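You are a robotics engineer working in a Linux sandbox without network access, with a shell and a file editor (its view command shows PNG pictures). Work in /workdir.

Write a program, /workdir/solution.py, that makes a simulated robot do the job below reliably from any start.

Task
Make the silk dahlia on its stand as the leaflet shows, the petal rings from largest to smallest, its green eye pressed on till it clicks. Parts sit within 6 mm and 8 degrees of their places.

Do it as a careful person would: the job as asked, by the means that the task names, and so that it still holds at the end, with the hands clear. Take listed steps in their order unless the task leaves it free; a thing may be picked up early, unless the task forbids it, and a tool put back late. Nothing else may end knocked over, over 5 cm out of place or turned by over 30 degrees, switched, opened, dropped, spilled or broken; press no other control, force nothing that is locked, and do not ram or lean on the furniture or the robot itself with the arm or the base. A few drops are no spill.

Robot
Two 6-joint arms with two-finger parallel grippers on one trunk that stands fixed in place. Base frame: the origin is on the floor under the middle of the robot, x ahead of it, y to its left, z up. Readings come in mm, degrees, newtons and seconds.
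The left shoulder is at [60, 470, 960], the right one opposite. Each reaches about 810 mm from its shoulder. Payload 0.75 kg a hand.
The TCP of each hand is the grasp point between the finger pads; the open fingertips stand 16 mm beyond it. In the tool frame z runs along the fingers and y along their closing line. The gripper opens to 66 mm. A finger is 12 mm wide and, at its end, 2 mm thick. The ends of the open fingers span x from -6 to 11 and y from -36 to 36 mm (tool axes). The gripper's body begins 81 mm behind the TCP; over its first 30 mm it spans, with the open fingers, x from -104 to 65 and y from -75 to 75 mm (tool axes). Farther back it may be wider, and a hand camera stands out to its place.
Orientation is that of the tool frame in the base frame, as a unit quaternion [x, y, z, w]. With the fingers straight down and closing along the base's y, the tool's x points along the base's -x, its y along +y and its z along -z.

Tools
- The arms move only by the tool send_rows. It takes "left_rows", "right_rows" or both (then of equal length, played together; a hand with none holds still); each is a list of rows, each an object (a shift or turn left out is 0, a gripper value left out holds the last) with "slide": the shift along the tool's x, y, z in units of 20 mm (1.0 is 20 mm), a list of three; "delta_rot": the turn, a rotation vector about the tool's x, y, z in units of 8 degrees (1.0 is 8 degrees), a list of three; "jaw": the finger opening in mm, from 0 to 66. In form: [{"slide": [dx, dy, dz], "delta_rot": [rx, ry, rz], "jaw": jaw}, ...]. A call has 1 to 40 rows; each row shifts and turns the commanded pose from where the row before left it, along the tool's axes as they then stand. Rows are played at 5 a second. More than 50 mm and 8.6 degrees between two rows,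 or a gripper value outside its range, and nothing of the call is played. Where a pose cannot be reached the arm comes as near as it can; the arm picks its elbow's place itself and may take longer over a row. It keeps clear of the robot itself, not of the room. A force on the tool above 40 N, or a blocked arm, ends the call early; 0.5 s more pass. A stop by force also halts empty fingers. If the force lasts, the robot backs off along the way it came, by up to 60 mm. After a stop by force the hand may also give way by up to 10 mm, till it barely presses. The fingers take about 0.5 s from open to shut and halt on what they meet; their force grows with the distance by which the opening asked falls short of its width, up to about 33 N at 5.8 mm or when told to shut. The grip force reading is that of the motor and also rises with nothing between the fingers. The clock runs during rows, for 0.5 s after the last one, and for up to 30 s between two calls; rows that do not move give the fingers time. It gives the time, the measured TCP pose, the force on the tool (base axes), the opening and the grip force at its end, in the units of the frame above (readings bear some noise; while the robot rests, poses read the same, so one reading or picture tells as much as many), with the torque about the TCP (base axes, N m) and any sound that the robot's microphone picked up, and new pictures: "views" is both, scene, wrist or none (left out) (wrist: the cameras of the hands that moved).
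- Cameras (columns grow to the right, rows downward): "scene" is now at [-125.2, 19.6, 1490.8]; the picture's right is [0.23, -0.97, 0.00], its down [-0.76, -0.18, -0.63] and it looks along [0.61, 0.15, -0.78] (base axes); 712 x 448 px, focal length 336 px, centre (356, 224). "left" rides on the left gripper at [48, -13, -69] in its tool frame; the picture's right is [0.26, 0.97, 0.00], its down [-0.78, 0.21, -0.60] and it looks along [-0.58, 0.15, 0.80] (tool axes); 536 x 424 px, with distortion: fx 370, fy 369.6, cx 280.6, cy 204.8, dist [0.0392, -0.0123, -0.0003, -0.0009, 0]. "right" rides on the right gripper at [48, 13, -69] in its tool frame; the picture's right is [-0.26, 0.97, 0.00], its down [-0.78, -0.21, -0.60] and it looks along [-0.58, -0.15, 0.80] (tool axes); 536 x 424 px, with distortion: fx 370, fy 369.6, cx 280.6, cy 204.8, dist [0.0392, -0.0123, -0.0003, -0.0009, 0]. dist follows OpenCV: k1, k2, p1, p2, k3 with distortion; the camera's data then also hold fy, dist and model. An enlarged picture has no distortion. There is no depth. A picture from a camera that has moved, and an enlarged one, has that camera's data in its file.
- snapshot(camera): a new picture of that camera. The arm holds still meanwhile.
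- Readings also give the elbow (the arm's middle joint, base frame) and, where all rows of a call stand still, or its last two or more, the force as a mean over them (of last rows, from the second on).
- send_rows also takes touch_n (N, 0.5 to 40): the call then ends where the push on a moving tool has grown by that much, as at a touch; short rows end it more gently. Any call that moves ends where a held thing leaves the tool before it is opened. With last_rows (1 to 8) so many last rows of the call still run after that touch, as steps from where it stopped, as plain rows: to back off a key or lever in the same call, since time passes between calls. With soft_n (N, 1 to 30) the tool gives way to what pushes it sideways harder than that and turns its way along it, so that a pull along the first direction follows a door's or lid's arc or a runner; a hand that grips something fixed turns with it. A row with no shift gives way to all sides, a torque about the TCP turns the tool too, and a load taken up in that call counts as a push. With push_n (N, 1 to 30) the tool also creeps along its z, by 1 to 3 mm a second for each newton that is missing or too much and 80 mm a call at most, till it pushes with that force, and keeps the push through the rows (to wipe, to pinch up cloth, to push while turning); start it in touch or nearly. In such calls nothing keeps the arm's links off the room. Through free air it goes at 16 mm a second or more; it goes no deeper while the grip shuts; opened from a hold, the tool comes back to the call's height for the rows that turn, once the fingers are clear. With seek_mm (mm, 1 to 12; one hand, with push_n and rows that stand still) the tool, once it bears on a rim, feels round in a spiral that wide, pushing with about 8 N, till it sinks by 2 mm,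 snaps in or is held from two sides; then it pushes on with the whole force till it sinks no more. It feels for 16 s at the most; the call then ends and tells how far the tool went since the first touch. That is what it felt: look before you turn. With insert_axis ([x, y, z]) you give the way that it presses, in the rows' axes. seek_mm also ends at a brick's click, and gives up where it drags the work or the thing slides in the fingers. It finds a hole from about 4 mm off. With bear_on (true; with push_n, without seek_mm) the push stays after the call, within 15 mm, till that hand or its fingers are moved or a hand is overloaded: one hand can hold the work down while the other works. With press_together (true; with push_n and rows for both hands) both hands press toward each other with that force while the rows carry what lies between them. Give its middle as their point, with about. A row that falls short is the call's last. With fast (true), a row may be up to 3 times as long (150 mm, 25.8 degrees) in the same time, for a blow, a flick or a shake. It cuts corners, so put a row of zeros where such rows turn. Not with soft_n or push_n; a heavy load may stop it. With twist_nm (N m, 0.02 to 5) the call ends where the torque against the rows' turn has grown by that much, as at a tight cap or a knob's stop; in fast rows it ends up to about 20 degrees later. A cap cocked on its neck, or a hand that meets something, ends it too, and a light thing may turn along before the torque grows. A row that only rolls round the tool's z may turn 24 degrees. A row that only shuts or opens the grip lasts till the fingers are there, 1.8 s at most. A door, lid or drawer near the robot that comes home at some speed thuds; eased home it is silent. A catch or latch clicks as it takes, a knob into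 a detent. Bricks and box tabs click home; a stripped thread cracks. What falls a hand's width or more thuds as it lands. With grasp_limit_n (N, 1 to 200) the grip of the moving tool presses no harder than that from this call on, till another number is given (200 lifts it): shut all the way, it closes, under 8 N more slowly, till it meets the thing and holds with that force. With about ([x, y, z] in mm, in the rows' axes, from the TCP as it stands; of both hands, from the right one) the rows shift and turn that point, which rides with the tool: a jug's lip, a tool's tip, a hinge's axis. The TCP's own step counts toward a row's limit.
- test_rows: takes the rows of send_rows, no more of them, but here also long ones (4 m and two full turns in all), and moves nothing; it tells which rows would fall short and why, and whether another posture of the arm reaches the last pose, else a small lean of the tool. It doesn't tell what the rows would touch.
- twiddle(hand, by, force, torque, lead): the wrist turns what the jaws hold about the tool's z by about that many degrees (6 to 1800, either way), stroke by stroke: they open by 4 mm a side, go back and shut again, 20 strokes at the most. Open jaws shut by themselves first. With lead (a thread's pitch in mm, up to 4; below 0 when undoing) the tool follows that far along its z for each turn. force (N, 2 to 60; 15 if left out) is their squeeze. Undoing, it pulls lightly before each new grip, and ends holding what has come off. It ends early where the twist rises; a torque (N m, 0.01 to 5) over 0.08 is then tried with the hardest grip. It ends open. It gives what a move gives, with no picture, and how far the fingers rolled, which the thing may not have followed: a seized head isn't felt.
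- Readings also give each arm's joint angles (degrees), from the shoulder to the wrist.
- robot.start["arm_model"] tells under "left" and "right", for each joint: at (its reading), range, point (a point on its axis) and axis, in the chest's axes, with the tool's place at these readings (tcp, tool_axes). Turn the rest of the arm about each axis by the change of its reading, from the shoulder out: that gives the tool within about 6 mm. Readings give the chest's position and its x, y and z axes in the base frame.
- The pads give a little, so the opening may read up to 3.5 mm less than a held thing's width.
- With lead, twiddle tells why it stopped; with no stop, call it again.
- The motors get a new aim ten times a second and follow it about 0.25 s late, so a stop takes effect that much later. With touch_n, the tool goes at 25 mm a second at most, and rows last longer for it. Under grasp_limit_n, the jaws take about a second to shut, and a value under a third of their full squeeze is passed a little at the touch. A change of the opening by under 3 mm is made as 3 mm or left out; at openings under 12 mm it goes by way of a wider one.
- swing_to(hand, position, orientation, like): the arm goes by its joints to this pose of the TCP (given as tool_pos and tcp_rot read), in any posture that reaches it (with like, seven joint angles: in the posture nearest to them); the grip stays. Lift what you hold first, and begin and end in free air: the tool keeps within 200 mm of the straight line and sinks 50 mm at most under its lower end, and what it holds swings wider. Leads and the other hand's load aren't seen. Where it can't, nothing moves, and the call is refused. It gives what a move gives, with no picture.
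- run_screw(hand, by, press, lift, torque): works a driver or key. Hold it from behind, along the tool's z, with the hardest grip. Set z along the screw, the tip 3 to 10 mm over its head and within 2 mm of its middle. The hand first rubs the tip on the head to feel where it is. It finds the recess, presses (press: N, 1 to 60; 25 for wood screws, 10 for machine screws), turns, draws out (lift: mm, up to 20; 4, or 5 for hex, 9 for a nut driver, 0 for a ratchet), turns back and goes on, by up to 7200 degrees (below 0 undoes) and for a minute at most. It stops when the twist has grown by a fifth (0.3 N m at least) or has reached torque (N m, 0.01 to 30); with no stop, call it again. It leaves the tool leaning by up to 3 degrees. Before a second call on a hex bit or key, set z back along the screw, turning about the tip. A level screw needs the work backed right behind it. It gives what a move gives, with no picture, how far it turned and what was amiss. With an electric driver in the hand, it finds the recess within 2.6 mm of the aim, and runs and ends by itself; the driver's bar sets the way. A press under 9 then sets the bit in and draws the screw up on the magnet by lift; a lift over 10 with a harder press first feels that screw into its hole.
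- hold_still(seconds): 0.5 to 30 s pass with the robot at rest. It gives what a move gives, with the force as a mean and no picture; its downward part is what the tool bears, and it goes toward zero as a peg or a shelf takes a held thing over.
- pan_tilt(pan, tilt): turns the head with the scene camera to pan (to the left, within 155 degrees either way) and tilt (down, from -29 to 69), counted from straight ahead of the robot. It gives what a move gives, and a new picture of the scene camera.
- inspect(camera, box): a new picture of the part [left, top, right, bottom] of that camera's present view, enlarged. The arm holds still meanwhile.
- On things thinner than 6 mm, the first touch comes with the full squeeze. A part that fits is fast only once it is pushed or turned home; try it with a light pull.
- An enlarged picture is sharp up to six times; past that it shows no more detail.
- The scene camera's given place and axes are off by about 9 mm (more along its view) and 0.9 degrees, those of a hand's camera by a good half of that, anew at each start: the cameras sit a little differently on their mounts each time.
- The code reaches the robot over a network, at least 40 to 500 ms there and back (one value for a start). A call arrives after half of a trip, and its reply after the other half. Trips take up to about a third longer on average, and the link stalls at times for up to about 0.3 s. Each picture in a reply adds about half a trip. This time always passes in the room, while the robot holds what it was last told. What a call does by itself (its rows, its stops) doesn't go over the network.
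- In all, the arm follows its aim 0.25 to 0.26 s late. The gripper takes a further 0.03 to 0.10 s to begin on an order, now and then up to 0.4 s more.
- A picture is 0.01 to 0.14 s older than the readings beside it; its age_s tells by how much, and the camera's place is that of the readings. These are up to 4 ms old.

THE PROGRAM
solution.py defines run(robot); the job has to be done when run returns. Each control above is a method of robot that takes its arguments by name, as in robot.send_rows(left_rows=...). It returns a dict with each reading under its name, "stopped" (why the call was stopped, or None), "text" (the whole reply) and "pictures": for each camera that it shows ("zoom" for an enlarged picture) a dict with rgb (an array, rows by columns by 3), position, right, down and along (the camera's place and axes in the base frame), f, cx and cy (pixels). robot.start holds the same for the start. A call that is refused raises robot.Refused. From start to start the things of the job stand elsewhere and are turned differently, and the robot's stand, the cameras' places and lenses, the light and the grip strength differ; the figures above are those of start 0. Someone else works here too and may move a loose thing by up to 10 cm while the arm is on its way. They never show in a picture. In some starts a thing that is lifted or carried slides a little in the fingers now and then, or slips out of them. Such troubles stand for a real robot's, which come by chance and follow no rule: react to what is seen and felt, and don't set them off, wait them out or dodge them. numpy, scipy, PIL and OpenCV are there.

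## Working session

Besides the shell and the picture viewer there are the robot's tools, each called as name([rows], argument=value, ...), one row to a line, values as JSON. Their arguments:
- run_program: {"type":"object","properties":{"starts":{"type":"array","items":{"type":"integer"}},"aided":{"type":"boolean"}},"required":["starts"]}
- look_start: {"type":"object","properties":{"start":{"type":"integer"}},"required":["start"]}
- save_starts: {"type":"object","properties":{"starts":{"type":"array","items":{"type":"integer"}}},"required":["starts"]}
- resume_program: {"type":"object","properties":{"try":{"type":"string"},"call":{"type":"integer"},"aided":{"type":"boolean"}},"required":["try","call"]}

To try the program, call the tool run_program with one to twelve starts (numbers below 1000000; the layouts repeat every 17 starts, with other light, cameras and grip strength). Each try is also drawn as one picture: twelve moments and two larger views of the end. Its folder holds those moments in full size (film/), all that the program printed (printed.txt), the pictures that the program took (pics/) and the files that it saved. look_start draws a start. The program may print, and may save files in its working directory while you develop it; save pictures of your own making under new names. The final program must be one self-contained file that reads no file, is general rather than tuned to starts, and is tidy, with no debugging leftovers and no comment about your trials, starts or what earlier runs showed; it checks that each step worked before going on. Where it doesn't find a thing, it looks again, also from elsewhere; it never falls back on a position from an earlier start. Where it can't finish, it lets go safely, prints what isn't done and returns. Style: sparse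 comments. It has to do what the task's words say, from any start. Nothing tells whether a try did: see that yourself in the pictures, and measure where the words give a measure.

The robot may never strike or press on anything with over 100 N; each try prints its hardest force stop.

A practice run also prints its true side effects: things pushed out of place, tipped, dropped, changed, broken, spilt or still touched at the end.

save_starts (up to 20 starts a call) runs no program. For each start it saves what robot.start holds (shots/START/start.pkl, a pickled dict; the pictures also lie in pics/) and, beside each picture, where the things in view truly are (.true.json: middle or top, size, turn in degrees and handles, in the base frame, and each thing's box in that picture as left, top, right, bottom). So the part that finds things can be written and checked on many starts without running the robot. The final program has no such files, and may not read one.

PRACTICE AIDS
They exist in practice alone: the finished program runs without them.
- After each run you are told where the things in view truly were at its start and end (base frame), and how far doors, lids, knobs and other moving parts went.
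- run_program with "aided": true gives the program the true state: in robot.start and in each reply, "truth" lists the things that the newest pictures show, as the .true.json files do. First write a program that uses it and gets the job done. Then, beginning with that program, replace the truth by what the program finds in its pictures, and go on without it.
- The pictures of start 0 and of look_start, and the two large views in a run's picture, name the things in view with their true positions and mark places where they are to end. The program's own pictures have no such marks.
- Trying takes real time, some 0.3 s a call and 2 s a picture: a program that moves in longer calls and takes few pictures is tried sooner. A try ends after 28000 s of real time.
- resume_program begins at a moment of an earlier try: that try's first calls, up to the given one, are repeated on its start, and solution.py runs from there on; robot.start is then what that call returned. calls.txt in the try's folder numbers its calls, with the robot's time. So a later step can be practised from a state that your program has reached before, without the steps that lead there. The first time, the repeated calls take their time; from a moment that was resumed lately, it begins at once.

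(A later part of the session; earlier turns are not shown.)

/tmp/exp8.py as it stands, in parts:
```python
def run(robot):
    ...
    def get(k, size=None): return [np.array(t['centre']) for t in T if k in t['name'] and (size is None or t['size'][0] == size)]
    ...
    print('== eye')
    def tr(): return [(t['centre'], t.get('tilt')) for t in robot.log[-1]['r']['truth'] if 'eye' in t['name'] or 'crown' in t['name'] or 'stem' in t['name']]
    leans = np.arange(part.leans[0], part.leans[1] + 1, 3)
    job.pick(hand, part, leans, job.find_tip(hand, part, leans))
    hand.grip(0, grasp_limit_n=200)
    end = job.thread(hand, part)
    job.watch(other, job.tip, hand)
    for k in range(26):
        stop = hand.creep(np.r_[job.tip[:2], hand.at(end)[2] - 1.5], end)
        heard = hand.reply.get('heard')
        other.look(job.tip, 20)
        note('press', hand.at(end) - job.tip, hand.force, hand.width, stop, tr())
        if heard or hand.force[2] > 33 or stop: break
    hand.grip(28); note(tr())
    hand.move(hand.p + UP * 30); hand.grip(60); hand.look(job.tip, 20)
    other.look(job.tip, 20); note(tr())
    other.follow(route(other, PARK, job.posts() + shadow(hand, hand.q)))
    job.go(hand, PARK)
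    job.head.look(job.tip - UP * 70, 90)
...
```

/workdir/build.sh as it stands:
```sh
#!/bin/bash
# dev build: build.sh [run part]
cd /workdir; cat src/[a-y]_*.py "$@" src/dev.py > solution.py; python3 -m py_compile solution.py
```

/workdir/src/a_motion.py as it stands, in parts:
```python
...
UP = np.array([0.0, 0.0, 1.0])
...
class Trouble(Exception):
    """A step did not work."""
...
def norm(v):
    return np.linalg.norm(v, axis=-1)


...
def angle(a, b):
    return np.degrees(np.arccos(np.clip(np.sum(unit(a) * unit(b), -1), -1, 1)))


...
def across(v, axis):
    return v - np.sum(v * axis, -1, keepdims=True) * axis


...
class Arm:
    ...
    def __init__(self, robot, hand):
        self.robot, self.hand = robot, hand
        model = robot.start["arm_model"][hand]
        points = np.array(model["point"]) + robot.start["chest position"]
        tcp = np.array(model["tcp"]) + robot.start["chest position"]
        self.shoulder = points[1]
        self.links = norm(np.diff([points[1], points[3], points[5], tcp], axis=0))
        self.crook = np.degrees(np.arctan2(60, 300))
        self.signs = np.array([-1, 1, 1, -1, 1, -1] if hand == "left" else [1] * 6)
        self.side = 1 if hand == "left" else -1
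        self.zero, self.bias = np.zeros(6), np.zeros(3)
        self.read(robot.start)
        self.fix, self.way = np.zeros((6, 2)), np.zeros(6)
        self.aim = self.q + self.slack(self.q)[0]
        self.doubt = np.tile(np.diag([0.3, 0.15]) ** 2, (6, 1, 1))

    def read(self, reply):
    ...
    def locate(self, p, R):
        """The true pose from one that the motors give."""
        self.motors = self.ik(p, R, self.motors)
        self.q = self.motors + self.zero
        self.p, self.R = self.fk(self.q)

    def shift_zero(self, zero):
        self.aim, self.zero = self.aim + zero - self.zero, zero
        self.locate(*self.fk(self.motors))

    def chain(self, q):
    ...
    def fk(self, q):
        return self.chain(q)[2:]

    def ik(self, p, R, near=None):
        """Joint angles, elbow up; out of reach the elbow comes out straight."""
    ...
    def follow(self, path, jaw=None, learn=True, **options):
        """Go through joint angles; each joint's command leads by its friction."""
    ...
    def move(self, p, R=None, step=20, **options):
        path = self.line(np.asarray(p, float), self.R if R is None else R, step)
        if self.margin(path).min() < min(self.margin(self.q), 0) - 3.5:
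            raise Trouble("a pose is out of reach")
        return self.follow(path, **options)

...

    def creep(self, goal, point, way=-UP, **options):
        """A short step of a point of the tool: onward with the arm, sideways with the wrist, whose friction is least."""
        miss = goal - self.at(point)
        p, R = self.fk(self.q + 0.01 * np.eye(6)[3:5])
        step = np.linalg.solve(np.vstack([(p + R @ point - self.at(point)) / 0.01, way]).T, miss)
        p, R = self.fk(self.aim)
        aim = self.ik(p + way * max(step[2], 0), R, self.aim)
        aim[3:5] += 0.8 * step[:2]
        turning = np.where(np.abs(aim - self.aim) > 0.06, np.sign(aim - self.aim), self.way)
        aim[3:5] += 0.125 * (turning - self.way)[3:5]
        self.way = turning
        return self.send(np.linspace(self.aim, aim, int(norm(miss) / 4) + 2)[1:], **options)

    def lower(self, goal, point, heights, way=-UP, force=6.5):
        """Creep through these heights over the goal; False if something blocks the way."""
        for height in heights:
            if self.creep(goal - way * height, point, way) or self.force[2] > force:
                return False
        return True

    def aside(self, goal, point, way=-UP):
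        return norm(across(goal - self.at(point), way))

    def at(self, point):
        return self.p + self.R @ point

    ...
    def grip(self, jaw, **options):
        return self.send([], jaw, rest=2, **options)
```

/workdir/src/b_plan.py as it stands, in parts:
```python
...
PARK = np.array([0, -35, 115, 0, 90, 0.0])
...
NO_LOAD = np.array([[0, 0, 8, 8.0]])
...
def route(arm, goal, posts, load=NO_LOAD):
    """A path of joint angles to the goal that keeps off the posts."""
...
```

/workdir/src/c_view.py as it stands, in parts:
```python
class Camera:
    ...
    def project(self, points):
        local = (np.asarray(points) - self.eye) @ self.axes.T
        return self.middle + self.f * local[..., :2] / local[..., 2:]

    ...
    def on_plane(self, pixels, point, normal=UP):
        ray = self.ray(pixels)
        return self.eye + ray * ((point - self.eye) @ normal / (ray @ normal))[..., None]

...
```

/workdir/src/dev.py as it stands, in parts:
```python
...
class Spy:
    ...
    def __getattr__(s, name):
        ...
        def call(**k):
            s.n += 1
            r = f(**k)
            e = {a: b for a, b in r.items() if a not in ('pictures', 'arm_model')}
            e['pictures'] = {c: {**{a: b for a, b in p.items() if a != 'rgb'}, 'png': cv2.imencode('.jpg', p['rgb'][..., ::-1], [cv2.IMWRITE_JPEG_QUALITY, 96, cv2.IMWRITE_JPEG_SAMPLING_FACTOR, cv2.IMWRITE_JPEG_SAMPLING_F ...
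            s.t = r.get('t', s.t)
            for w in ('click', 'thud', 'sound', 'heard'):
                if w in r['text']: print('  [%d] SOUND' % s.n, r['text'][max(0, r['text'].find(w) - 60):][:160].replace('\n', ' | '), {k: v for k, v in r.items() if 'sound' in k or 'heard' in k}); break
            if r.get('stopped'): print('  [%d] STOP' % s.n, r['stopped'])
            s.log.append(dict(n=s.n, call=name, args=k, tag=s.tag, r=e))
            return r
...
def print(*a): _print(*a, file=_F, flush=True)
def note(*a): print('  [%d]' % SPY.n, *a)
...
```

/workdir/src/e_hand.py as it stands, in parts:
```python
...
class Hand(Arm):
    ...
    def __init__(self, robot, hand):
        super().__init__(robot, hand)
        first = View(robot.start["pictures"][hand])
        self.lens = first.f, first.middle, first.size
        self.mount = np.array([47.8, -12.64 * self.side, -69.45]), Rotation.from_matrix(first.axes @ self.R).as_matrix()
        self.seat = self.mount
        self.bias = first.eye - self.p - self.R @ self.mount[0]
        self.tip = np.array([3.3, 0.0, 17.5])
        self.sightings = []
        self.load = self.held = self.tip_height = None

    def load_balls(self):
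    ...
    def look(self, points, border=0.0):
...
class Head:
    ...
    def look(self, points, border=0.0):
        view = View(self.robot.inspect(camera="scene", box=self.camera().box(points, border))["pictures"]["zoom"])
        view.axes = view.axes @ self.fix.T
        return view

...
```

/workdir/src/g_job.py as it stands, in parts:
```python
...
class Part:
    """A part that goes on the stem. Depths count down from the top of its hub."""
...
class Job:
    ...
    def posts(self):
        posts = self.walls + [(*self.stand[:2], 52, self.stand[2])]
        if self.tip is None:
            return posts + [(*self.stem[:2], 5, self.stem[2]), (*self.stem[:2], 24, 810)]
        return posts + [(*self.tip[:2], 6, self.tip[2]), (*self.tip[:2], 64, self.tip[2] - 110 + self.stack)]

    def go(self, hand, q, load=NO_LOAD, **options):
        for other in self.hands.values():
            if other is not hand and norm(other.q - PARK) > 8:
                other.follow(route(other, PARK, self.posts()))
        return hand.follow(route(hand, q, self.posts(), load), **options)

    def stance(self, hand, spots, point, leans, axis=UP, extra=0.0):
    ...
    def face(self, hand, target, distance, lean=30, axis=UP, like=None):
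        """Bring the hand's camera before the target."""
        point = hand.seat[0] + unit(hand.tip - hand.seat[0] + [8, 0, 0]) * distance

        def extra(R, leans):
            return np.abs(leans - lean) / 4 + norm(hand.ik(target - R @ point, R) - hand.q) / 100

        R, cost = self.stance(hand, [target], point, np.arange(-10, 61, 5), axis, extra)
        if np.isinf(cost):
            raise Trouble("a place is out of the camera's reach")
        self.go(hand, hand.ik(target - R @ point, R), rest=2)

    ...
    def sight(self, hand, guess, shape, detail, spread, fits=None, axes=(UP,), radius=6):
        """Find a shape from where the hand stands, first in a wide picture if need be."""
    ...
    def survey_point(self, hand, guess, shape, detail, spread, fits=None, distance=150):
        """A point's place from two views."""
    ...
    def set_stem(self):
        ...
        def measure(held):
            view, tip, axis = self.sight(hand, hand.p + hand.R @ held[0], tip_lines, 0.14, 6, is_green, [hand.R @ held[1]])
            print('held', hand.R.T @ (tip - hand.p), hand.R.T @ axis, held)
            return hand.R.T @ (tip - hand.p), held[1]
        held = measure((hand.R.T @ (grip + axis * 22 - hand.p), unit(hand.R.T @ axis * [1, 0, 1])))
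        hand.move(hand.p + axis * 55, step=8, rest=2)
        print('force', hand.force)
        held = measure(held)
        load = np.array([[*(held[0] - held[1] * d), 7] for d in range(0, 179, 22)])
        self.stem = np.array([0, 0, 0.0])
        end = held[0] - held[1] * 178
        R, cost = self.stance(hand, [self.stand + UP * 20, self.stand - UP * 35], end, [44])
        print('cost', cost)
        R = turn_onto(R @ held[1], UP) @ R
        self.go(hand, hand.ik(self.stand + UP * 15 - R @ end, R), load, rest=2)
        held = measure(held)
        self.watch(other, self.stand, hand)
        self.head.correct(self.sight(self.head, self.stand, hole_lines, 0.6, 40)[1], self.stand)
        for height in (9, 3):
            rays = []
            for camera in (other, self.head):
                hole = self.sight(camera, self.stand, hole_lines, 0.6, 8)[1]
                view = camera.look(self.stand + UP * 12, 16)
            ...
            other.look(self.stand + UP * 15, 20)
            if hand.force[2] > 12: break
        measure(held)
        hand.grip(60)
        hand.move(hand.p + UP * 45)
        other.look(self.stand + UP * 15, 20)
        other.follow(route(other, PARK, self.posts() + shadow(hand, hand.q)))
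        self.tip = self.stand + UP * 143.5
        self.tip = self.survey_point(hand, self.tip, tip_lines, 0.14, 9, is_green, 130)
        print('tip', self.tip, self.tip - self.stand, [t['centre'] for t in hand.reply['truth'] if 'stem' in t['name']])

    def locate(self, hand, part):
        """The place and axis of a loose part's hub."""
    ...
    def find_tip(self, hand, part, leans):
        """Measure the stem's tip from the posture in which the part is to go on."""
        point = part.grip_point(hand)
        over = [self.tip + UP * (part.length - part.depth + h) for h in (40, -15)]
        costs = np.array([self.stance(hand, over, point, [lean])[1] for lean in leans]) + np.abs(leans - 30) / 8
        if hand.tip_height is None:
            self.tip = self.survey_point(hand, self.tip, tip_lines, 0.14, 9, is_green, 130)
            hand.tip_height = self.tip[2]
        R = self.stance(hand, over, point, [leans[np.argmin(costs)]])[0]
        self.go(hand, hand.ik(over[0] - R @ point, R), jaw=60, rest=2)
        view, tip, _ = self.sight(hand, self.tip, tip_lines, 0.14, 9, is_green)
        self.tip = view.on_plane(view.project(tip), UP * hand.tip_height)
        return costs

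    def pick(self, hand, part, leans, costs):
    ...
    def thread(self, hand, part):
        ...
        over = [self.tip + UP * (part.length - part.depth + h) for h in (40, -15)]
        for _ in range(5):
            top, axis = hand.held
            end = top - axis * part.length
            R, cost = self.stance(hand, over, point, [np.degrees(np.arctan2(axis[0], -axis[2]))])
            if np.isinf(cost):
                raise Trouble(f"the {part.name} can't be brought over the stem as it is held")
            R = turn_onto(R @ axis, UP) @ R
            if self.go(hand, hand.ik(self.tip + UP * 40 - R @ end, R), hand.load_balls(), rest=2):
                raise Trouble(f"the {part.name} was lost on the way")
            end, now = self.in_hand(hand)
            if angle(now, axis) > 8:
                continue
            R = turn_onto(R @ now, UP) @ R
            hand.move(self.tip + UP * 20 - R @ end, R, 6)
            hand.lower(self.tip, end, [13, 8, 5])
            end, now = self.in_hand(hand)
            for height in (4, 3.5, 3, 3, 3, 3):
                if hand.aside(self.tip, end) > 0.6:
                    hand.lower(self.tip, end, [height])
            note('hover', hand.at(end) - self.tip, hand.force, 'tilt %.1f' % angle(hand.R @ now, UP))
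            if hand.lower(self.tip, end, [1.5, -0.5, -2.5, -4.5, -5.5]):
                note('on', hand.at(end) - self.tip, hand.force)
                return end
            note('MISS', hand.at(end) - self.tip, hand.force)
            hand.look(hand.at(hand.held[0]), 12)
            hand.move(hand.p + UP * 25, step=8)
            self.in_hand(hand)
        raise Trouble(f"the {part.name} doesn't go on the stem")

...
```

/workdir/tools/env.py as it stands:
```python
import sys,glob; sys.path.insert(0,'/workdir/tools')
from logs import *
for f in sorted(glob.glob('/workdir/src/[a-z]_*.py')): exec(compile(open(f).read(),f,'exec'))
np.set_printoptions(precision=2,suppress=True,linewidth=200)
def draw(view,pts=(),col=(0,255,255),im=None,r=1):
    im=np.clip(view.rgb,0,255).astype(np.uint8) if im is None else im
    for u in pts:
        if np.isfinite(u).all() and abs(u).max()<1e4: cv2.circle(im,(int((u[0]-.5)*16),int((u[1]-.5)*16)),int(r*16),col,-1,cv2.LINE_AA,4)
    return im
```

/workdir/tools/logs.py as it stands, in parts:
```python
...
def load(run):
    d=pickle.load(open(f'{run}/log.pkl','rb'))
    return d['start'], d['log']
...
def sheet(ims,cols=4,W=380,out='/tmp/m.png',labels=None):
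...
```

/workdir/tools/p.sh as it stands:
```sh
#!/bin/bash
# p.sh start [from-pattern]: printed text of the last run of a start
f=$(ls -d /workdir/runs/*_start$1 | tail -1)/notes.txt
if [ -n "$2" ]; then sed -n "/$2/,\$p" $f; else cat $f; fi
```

View /tmp/m.png

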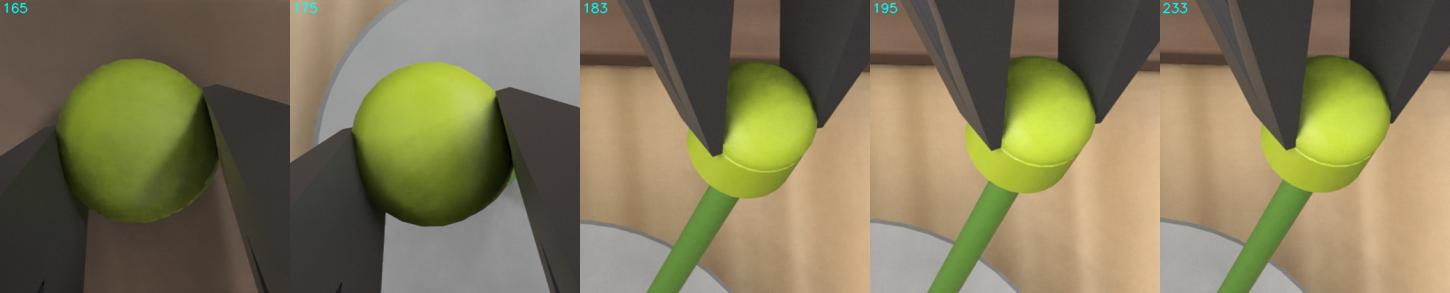

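```bash
cd /workdir
python3 - <<'EOF'
s=open('src/a_motion.py').read()
s=s.replace('''    def creep(self, goal, point, way=-UP, **options):''','''    def creep(self, goal, point, way=-UP, within=0.4):''')
s=s.replace('''        p, R = self.fk(self.aim)
        aim = self.ik(p + way * max(step[2], 0), R, self.aim)
''','''        if norm(across(miss, way)) < within:
            step = np.array([0, 0, miss @ way])
        p, R = self.fk(self.aim)
        aim = self.ik(p + way * max(step[2], 0), R, self.aim)
''').replace('''        turning = np.where(np.abs(aim - self.aim) > 0.06, np.sign(aim - self.aim), self.way)
        aim[3:5] += 0.125 * (turning - self.way)[3:5]
''','''        turning = np.where(np.abs(aim - self.aim) > 0.06, np.sign(aim - self.aim), self.way)
        aim[3:5] += 0.125 * (turning - self.way)[3:5] * step[:2].any()
''').replace("int(norm(miss) / 4) + 2)[1:], **options)","int(norm(miss) / 4) + 2)[1:])")
s=s.replace('''    def lower(self, goal, point, heights, way=-UP, force=6.5):''','''    def lower(self, goal, point, heights, way=-UP, within=0.4):''').replace("point, way) or self.force[2] > force:","point, way, within) or self.force[2] > 6.5:")
s=s.replace('''        self.motors = self.ik(p, R, self.motors)
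        self.q = self.motors + self.zero
        self.p, self.R = self.fk(self.q)

    def shift_zero(self, zero):
        self.aim, self.zero = self.aim + zero - self.zero, zero
        self.locate(*self.fk(self.motors))
''','''        self.motors = self.ik(p + self.offset, R, self.motors)
        self.correct(self.zero)

    def correct(self, zero, shift=0.0):
        """Set the joints' offsets, and shift the whole arm."""
        self.aim, self.zero = self.aim + zero - self.zero, zero
        self.shoulder, self.offset = self.shoulder + shift, self.offset + shift
        self.q = self.motors + self.zero
        self.p, self.R = self.fk(self.q)
''').replace("self.zero, self.bias = np.zeros(6), np.zeros(3)","self.zero, self.aim, self.bias, self.offset = np.zeros(6), np.zeros(6), np.zeros(3), np.zeros(3)")
open('src/a_motion.py','w').write(s)
s=open('src/e_hand.py').read()
s=s.replace('shift_zero','correct').replace(" = self.tip_height = None"," = None")
open('src/e_hand.py','w').write(s)
s=open('src/g_job.py').read()
s=s.replace('shift_zero','correct')
s=s.replace('''        self.tip = self.survey_point(hand, self.tip, tip_lines, 0.14, 9, is_green, 130)
        print('tip', self.tip, self.tip - self.stand, [t['centre'] for t in hand.reply['truth'] if 'stem' in t['name']])
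''','''        self.tip = self.survey_point(hand, self.tip, tip_lines, 0.14, 9, is_green, 130)
        other.correct(other.zero, self.tip - self.survey_point(other, self.tip, tip_lines, 0.14, 9, is_green, 130))
        note('tip', self.tip, self.tip - self.stand, 'other', other.offset, [t['centre'] for t in hand.reply['truth'] if 'stem' in t['name']])
''')
s=s.replace('''        if hand.tip_height is None:
            self.tip = self.survey_point(hand, self.tip, tip_lines, 0.14, 9, is_green, 130)
            hand.tip_height = self.tip[2]
''','').replace('''        view, tip, _ = self.sight(hand, self.tip, tip_lines, 0.14, 9, is_green)
        self.tip = view.on_plane(view.project(tip), UP * hand.tip_height)
        return costs
''','''        self.sight_tip(hand)
        return costs

    def sight_tip(self, hand):
        view, tip, _ = self.sight(hand, self.tip, tip_lines, 0.14, 9, is_green)
        note('tip moved', view.on_plane(view.project(tip), self.tip) - self.tip, hand.hand)
        self.tip = view.on_plane(view.project(tip), self.tip)
''')
a=s.index('            for height in (4, 3.5'); b=s.index('        raise Trouble(f"the {part.name} doesn\'t go on')
s=s[:a]+'''            for height in (4, 3.5, 3, 3, 3, 3, 3, 3):
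                if hand.aside(self.tip, end) > 0.5:
                    hand.lower(self.tip, end, [height])
            note('hover', hand.at(end) - self.tip, hand.force, 'tilt %.1f' % angle(hand.R @ now, UP))
            for _ in range(8):
                height = (hand.at(end) - self.tip)[2]
                if height < -2.2:
                    note('on', hand.at(end) - self.tip, hand.force)
                    return end
                if not hand.lower(self.tip, end, [height - 2.5], within=0.9 if height > 1 else 5):
                    break
                note('   step', hand.at(end) - self.tip, hand.force)
            note('MISS', hand.at(end) - self.tip, hand.force)
            hand.look(hand.at(hand.held[0]), 12)
            hand.move(hand.p + UP * 25, step=8)
            self.face(self.other(hand), self.tip, 130)
            self.sight_tip(self.other(hand))
'''+s[b:]
s=s.replace('''    def go(self, hand, q, load=NO_LOAD, **options):
        for other in self.hands.values():
            if other is not hand and norm(other.q - PARK) > 8:
                other.follow(route(other, PARK, self.posts()))
        return hand.follow(route(hand, q, self.posts(), load), **options)
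''','''    def other(self, hand):
        return self.hands["left" if hand.hand == "right" else "right"]

    def go(self, hand, q, **options):
        other = self.other(hand)
        if norm(other.q - PARK) > 8:
            other.follow(route(other, PARK, self.posts(), other.load_balls()))
        return hand.follow(route(hand, q, self.posts(), hand.load_balls()), **options)
''').replace(", hand.load_balls(), rest=2)",", rest=2)").replace("R), load, rest=2)","R), rest=2)").replace('''        load = np.array([[*(held[0] - held[1] * d), 7] for d in range(0, 179, 22)])
''','''        hand.load, hand.held = Part("stem", 13, 178), held
''').replace('''        hand.grip(60)
        hand.move(hand.p + UP * 45)''','''        hand.grip(60)
        hand.load = None
        hand.move(hand.p + UP * 45)''')
open('src/g_job.py','w').write(s)
s=open('/tmp/exp8.py').read()
s=s.replace("hand.at(end)[2] - 1.5], end)","hand.at(end)[2] - 3], end, within=0.8)").replace("    hand.grip(28); note(tr())","    hand.follow([hand.q], learn=False); note('unloaded', hand.at(end) - job.tip, hand.force, tr())\n    hand.grip(28); note(tr())").replace(" or 'crown' in t['name']","")
open('/tmp/exp8.py','w').write(s)
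s=open('src/dev.py').read()
a=s.index("            for w in ('click'"); b=s.index("            if r.get('stopped')")
s=s[:a]+"            if r.get('heard'): print('  [%d] HEARD' % s.n, r['heard'])\n"+s[b:]
open('src/dev.py','w').write(s)
EOF
./build.sh /tmp/exp8.py
```

```text
(no output)
```

run_program(starts=[9], aided=true)

```text
start 9: the program ran to its end; ended at 326 s after 209 calls; force stops 0; side effects: none; picture: runs/037_start9/film.png
truly, at the start (base frame, mm): flower stand middle [457.0, -10.0, 760.0], turned 129.0 degrees; dahlia stem middle [558.0, -321.0, 837.0], turned -91.0 degrees; dahlia leaf collar middle [521.0, -202.0, 757.0], turned -91.0 degrees; dahlia leaf collar middle [588.0, -203.0, 757.0], turned -91.0 degrees; dahlia calyx middle [453.0, -161.0, 754.0], turned -91.0 degrees; petal ring middle [547.0, 394.0, 754.0], turned -87.0 degrees; petal ring middle [397.0, 243.0, 758.0], turned -65.0 degrees; petal ring middle [367.0, 434.0, 760.0], turned -52.0 degrees; petal ring middle [580.0, 260.0, 761.0], turned 171.0 degrees; petal ring middle [336.0, -147.0, 762.0], turned 101.0 degrees; petal ring middle [608.0, -351.0, 760.0], turned -51.0 degrees; stamen crown middle [394.0, -346.0, 755.0], turned -153.0 degrees; flower eye middle [361.0, -231.0, 755.0], turned 22.0 degrees; dahlia trimmings board middle [472.0, -241.0, 757.0], turned -91.0 degrees; dahlia parts board middle [468.0, 334.0, 747.0], turned -87.0 degrees
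truly, at the end (base frame, mm): flower stand middle [457.0, -10.0, 760.0], turned 129.0 degrees; dahlia stem middle [458.0, -10.0, 835.0], turned -31.0 degrees; dahlia leaf collar middle [521.0, -202.0, 757.0], turned -91.0 degrees; dahlia leaf collar middle [588.0, -203.0, 757.0], turned -91.0 degrees; dahlia calyx middle [453.0, -161.0, 754.0], turned -91.0 degrees; petal ring middle [547.0, 394.0, 754.0], turned -87.0 degrees; petal ring middle [397.0, 243.0, 758.0], turned -65.0 degrees; petal ring middle [367.0, 434.0, 760.0], turned -52.0 degrees; petal ring middle [580.0, 260.0, 761.0], turned 171.0 degrees; petal ring middle [336.0, -147.0, 762.0], turned 101.0 degrees; petal ring middle [608.0, -351.0, 760.0], turned -51.0 degrees; stamen crown middle [394.0, -346.0, 755.0], turned -153.0 degrees; flower eye middle [459.0, -10.0, 921.0], turned 151.0 degrees; dahlia parts board middle [468.0, 334.0, 747.0], turned -87.0 degrees
```

```bash
cd /workdir; tools/p.sh 9 "] tip " | cut -c1-200 
```

```text
  [148] tip [456.35 -13.28 918.83] [  1.27   0.89 142.91] other [ 0.24  1.21 -0.76] [[457.0, -10.0, 835.0]]
== eye
  [151] tip moved [-0.27 -0.06  0.  ] right
   located [ 357.15 -234.03  758.81] tilt 0.6 agree 0.9
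  [168] at [-0.25 -0.21 -0.52] up 0.3 [-0.7 -0.4  0.5] True tilt 1 lean 30 cost 3.5
  [170] in hand [ 6.48 -0.16  9.07] lean 30.5 side 0.4 mark 0.80 15.1
  [172] in hand [ 6.28 -0.22  9.43] lean 30.2 side 0.2 mark 0.82 15.1
  [175] in hand [ 6.38 -0.15  9.36] lean 31.1 side 1.4 mark 0.69 14.6
  [180] in hand [ 6.4  -0.13  9.34] lean 31.2 side 1.7 mark 0.68 14.6
  [180] hover [-0.46 -0.15  3.26] [2.4 3.8 1.8] tilt 0.3
  [181]    step [-0.06 -0.22  0.81] [2.3 3.2 1.1]
  [182]    step [ 0.66 -0.52 -2.19] [4.9 5.7 3.9]
  [183]    step [ 1.67 -0.09 -3.03] [2.3 5.6 6.5]
  [183] on [ 1.67 -0.09 -3.03] [2.3 5.6 6.5]
   watch 0.5905923472997431 [ -28.91   42.05   44.19  -48.69   81.86 -101.92] 64.92220663926972
  [186] press [ 1.47 -0.28 -3.13] [0.1 1.1 5.3] 14.6 None [([458.0, -10.0, 835.0], 1), ([459.0, -10.0, 927.0], 2)]
  [188] press [ 0.51  0.09 -3.59] [0.8 2.7 7.5] 14.6 None [([458.0, -10.0, 835.0], 0), ([458.0, -10.0, 927.0], 2)]
  [190] press [ 0.62  1.05 -4.32] [3.3 5.1 8.9] 14.6 None [([458.0, -10.0, 835.0], 0), ([458.0, -9.0, 926.0], 2)]
  [192] press [ 0.18  0.5  -4.68] [ 3.3  2.9 10.2] 14.6 None [([458.0, -10.0, 835.0], 0), ([458.0, -10.0, 926.0], 1)]
  [194] press [ 0.45  0.24 -5.14] [ 2.2  5.  11.4] 14.6 None [([458.0, -10.0, 834.0], 0), ([458.0, -10.0, 925.0], 2)]
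  [196] press [ 0.66  1.11 -5.16] [ 1.5  4.3 11.9] 14.6 None [([458.0, -10.0, 834.0], 0), ([458.0, -9.0, 925.0], 2)]
  [198] press [ 1.15  1.15 -5.61] [ 1.1  0.9 12.7] 14.6 None [([458.0, -10.0, 834.0], 1), ([459.0, -9.0, 925.0], 2)]
  [199] HEARD snap
  [200] press [-0.38  0.45 -9.65] [ 2.8  4.5 13.3] 14.6 None [([457.0, -10.0, 834.0], 0), ([457.0, -10.0, 921.0], 1)]
  [201] unloaded [-0.69  0.11 -7.84] [-2.1 -3.4 -2.3] [([457.0, -10.0, 836.0], 0), ([457.0, -10.0, 923.0], 1)]
  [202] [([458.0, -10.0, 835.0], 0), ([458.0, -10.0, 921.0], 1)]
  [206] [([458.0, -10.0, 835.0], 0), ([459.0, -10.0, 921.0], 1)]
END calls 209 cpu 16
```

```bash
cd /workdir
cat > /tmp/e.py <<'EOF'
exec(open('/workdir/tools/env.py').read())
import json
for k in ('stand','stem','collar','calyx','ring','crown','eye','leaflet'):
    P=[]
    for n in range(17):
        seen={}
        for f in glob.glob(f'shots/{n}/pics/*.true.json'):
            d=json.load(open(f)); d=d if isinstance(d,list) else d.get('things',d)
            for t in d:
                if k in t['name']: P.append(t['centre']+[t['yaw']])
    P=np.array(P); print(k,P.min(0),P.max(0))
s,L=load('runs/013_start4')
print([(e['n'],e['call'],e['args']) for e in L[:14]])
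EOF
python3 /tmp/e.py
```

```text
stand [ 378.  -75.  760. -163.] [493. 111. 760. 163.]
stem [ 502. -413.  837.  -96.] [ 652. -258.  837.  -85.]
collar [ 327. -363.  749. -117.] [ 710. -116.  757.  178.]
calyx [ 255. -353.  746. -176.] [711. -93. 754.  99.]
ring [ 295. -447.  748. -175.] [714. 510. 762. 178.]
crown [ 391. -462.  747. -174.] [ 621. -254.  755.  175.]
eye [ 310. -478.  747. -178.] [ 641. -231.  755.  131.]
leaflet [756. -17. 873. -91.] [778.  11. 873. -87.]
[(1, 'swing_to', {'hand': 'left', 'position': [267.21773396045035, 470.0, 1095.4575568644002], 'orientation': [0.0, 0.9961946980917454, 0.0, 0.08715574274765833], 'like': [-0.0, -35.0, 0.0, 115.0, -0.0, 90.0, -0.0]}), (2, 'send_rows', {'left_rows': [{'jaw': 60.0}, {}]}), (3, 'send_rows', {'left_rows': [{'jaw': 60.0}, {}]}), (4, 'snapshot', {'camera': 'left'}), (5, 'inspect', {'camera': 'left', 'box': [110, 60, 450, 300]}), (6, 'send_rows', {'left_rows': [{'jaw': 16.0}, {}]}), (7, 'send_rows', {'left_rows': [{'jaw': 16.0}, {}]}), (8, 'snapshot', {'camera': 'left'}), (9, 'inspect', {'camera': 'left', 'box': [200, 100, 360, 226]}), (10, 'send_rows', {'left_rows': [{'jaw': 50.0}, {}]}), (11, 'swing_to', {'hand': 'right', 'position': [267.2207916972035, -470.0, 1095.449392462635], 'orientation': [0.0, 0.9961946980917454, 0.0, 0.08715574274765833], 'like': [0.0, -35.0, 0.0, 115.0, 0.0, 90.0, 0.0]}), (12, 'send_rows', {'right_rows': [{'jaw': 60.0}, {}]}), (13, 'send_rows', {'right_rows': [{'jaw': 60.0}, {}]}), (14, 'snapshot', {'camera': 'right'})]
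```

```bash
cd /workdir && ls pics | head; ls runs/00[2-6]*/pics | head -60
```

```text
runs/002_start0/pics:
000_left.json
000_left.png
000_right.json
000_right.png
000_scene.json
000_scene.png
002_scene.json
002_scene.png
003_zoom.json
003_zoom.png
004_zoom.json
004_zoom.png
005_zoom.json
005_zoom.png
006_zoom.json
006_zoom.png
007_zoom.json
007_zoom.png
008_zoom.json
008_zoom.png
009_zoom.json
009_zoom.png
010_zoom.json
010_zoom.png

runs/003_start0/pics:
000_left.json
000_left.png
000_right.json
000_right.png
000_scene.json
000_scene.png
051_right.json
051_right.png
053_zoom.json
053_zoom.png
056_right.json
056_right.png
057_zoom.json
057_zoom.png
061_right.json
061_right.png
062_zoom.json
062_zoom.png
066_right.json
066_right.png
067_zoom.json
067_zoom.png
071_right.json
071_right.png
072_zoom.json
072_zoom.png
076_right.json
076_right.png
077_zoom.json
077_zoom.png
078_right.json
078_right.png
079_right.json
```

```bash
cd /workdir && python3 - <<'EOF'
import sys; sys.path.insert(0,'tools')
from logs import *
ims=[cv2.imread(f'runs/002_start0/pics/{n:03d}_zoom.png')[...,::-1] for n in (3,4,5,6)]
sheet(ims,2,700,labels=[3,4,5,6])
EOF
```

```text
(no output)
```

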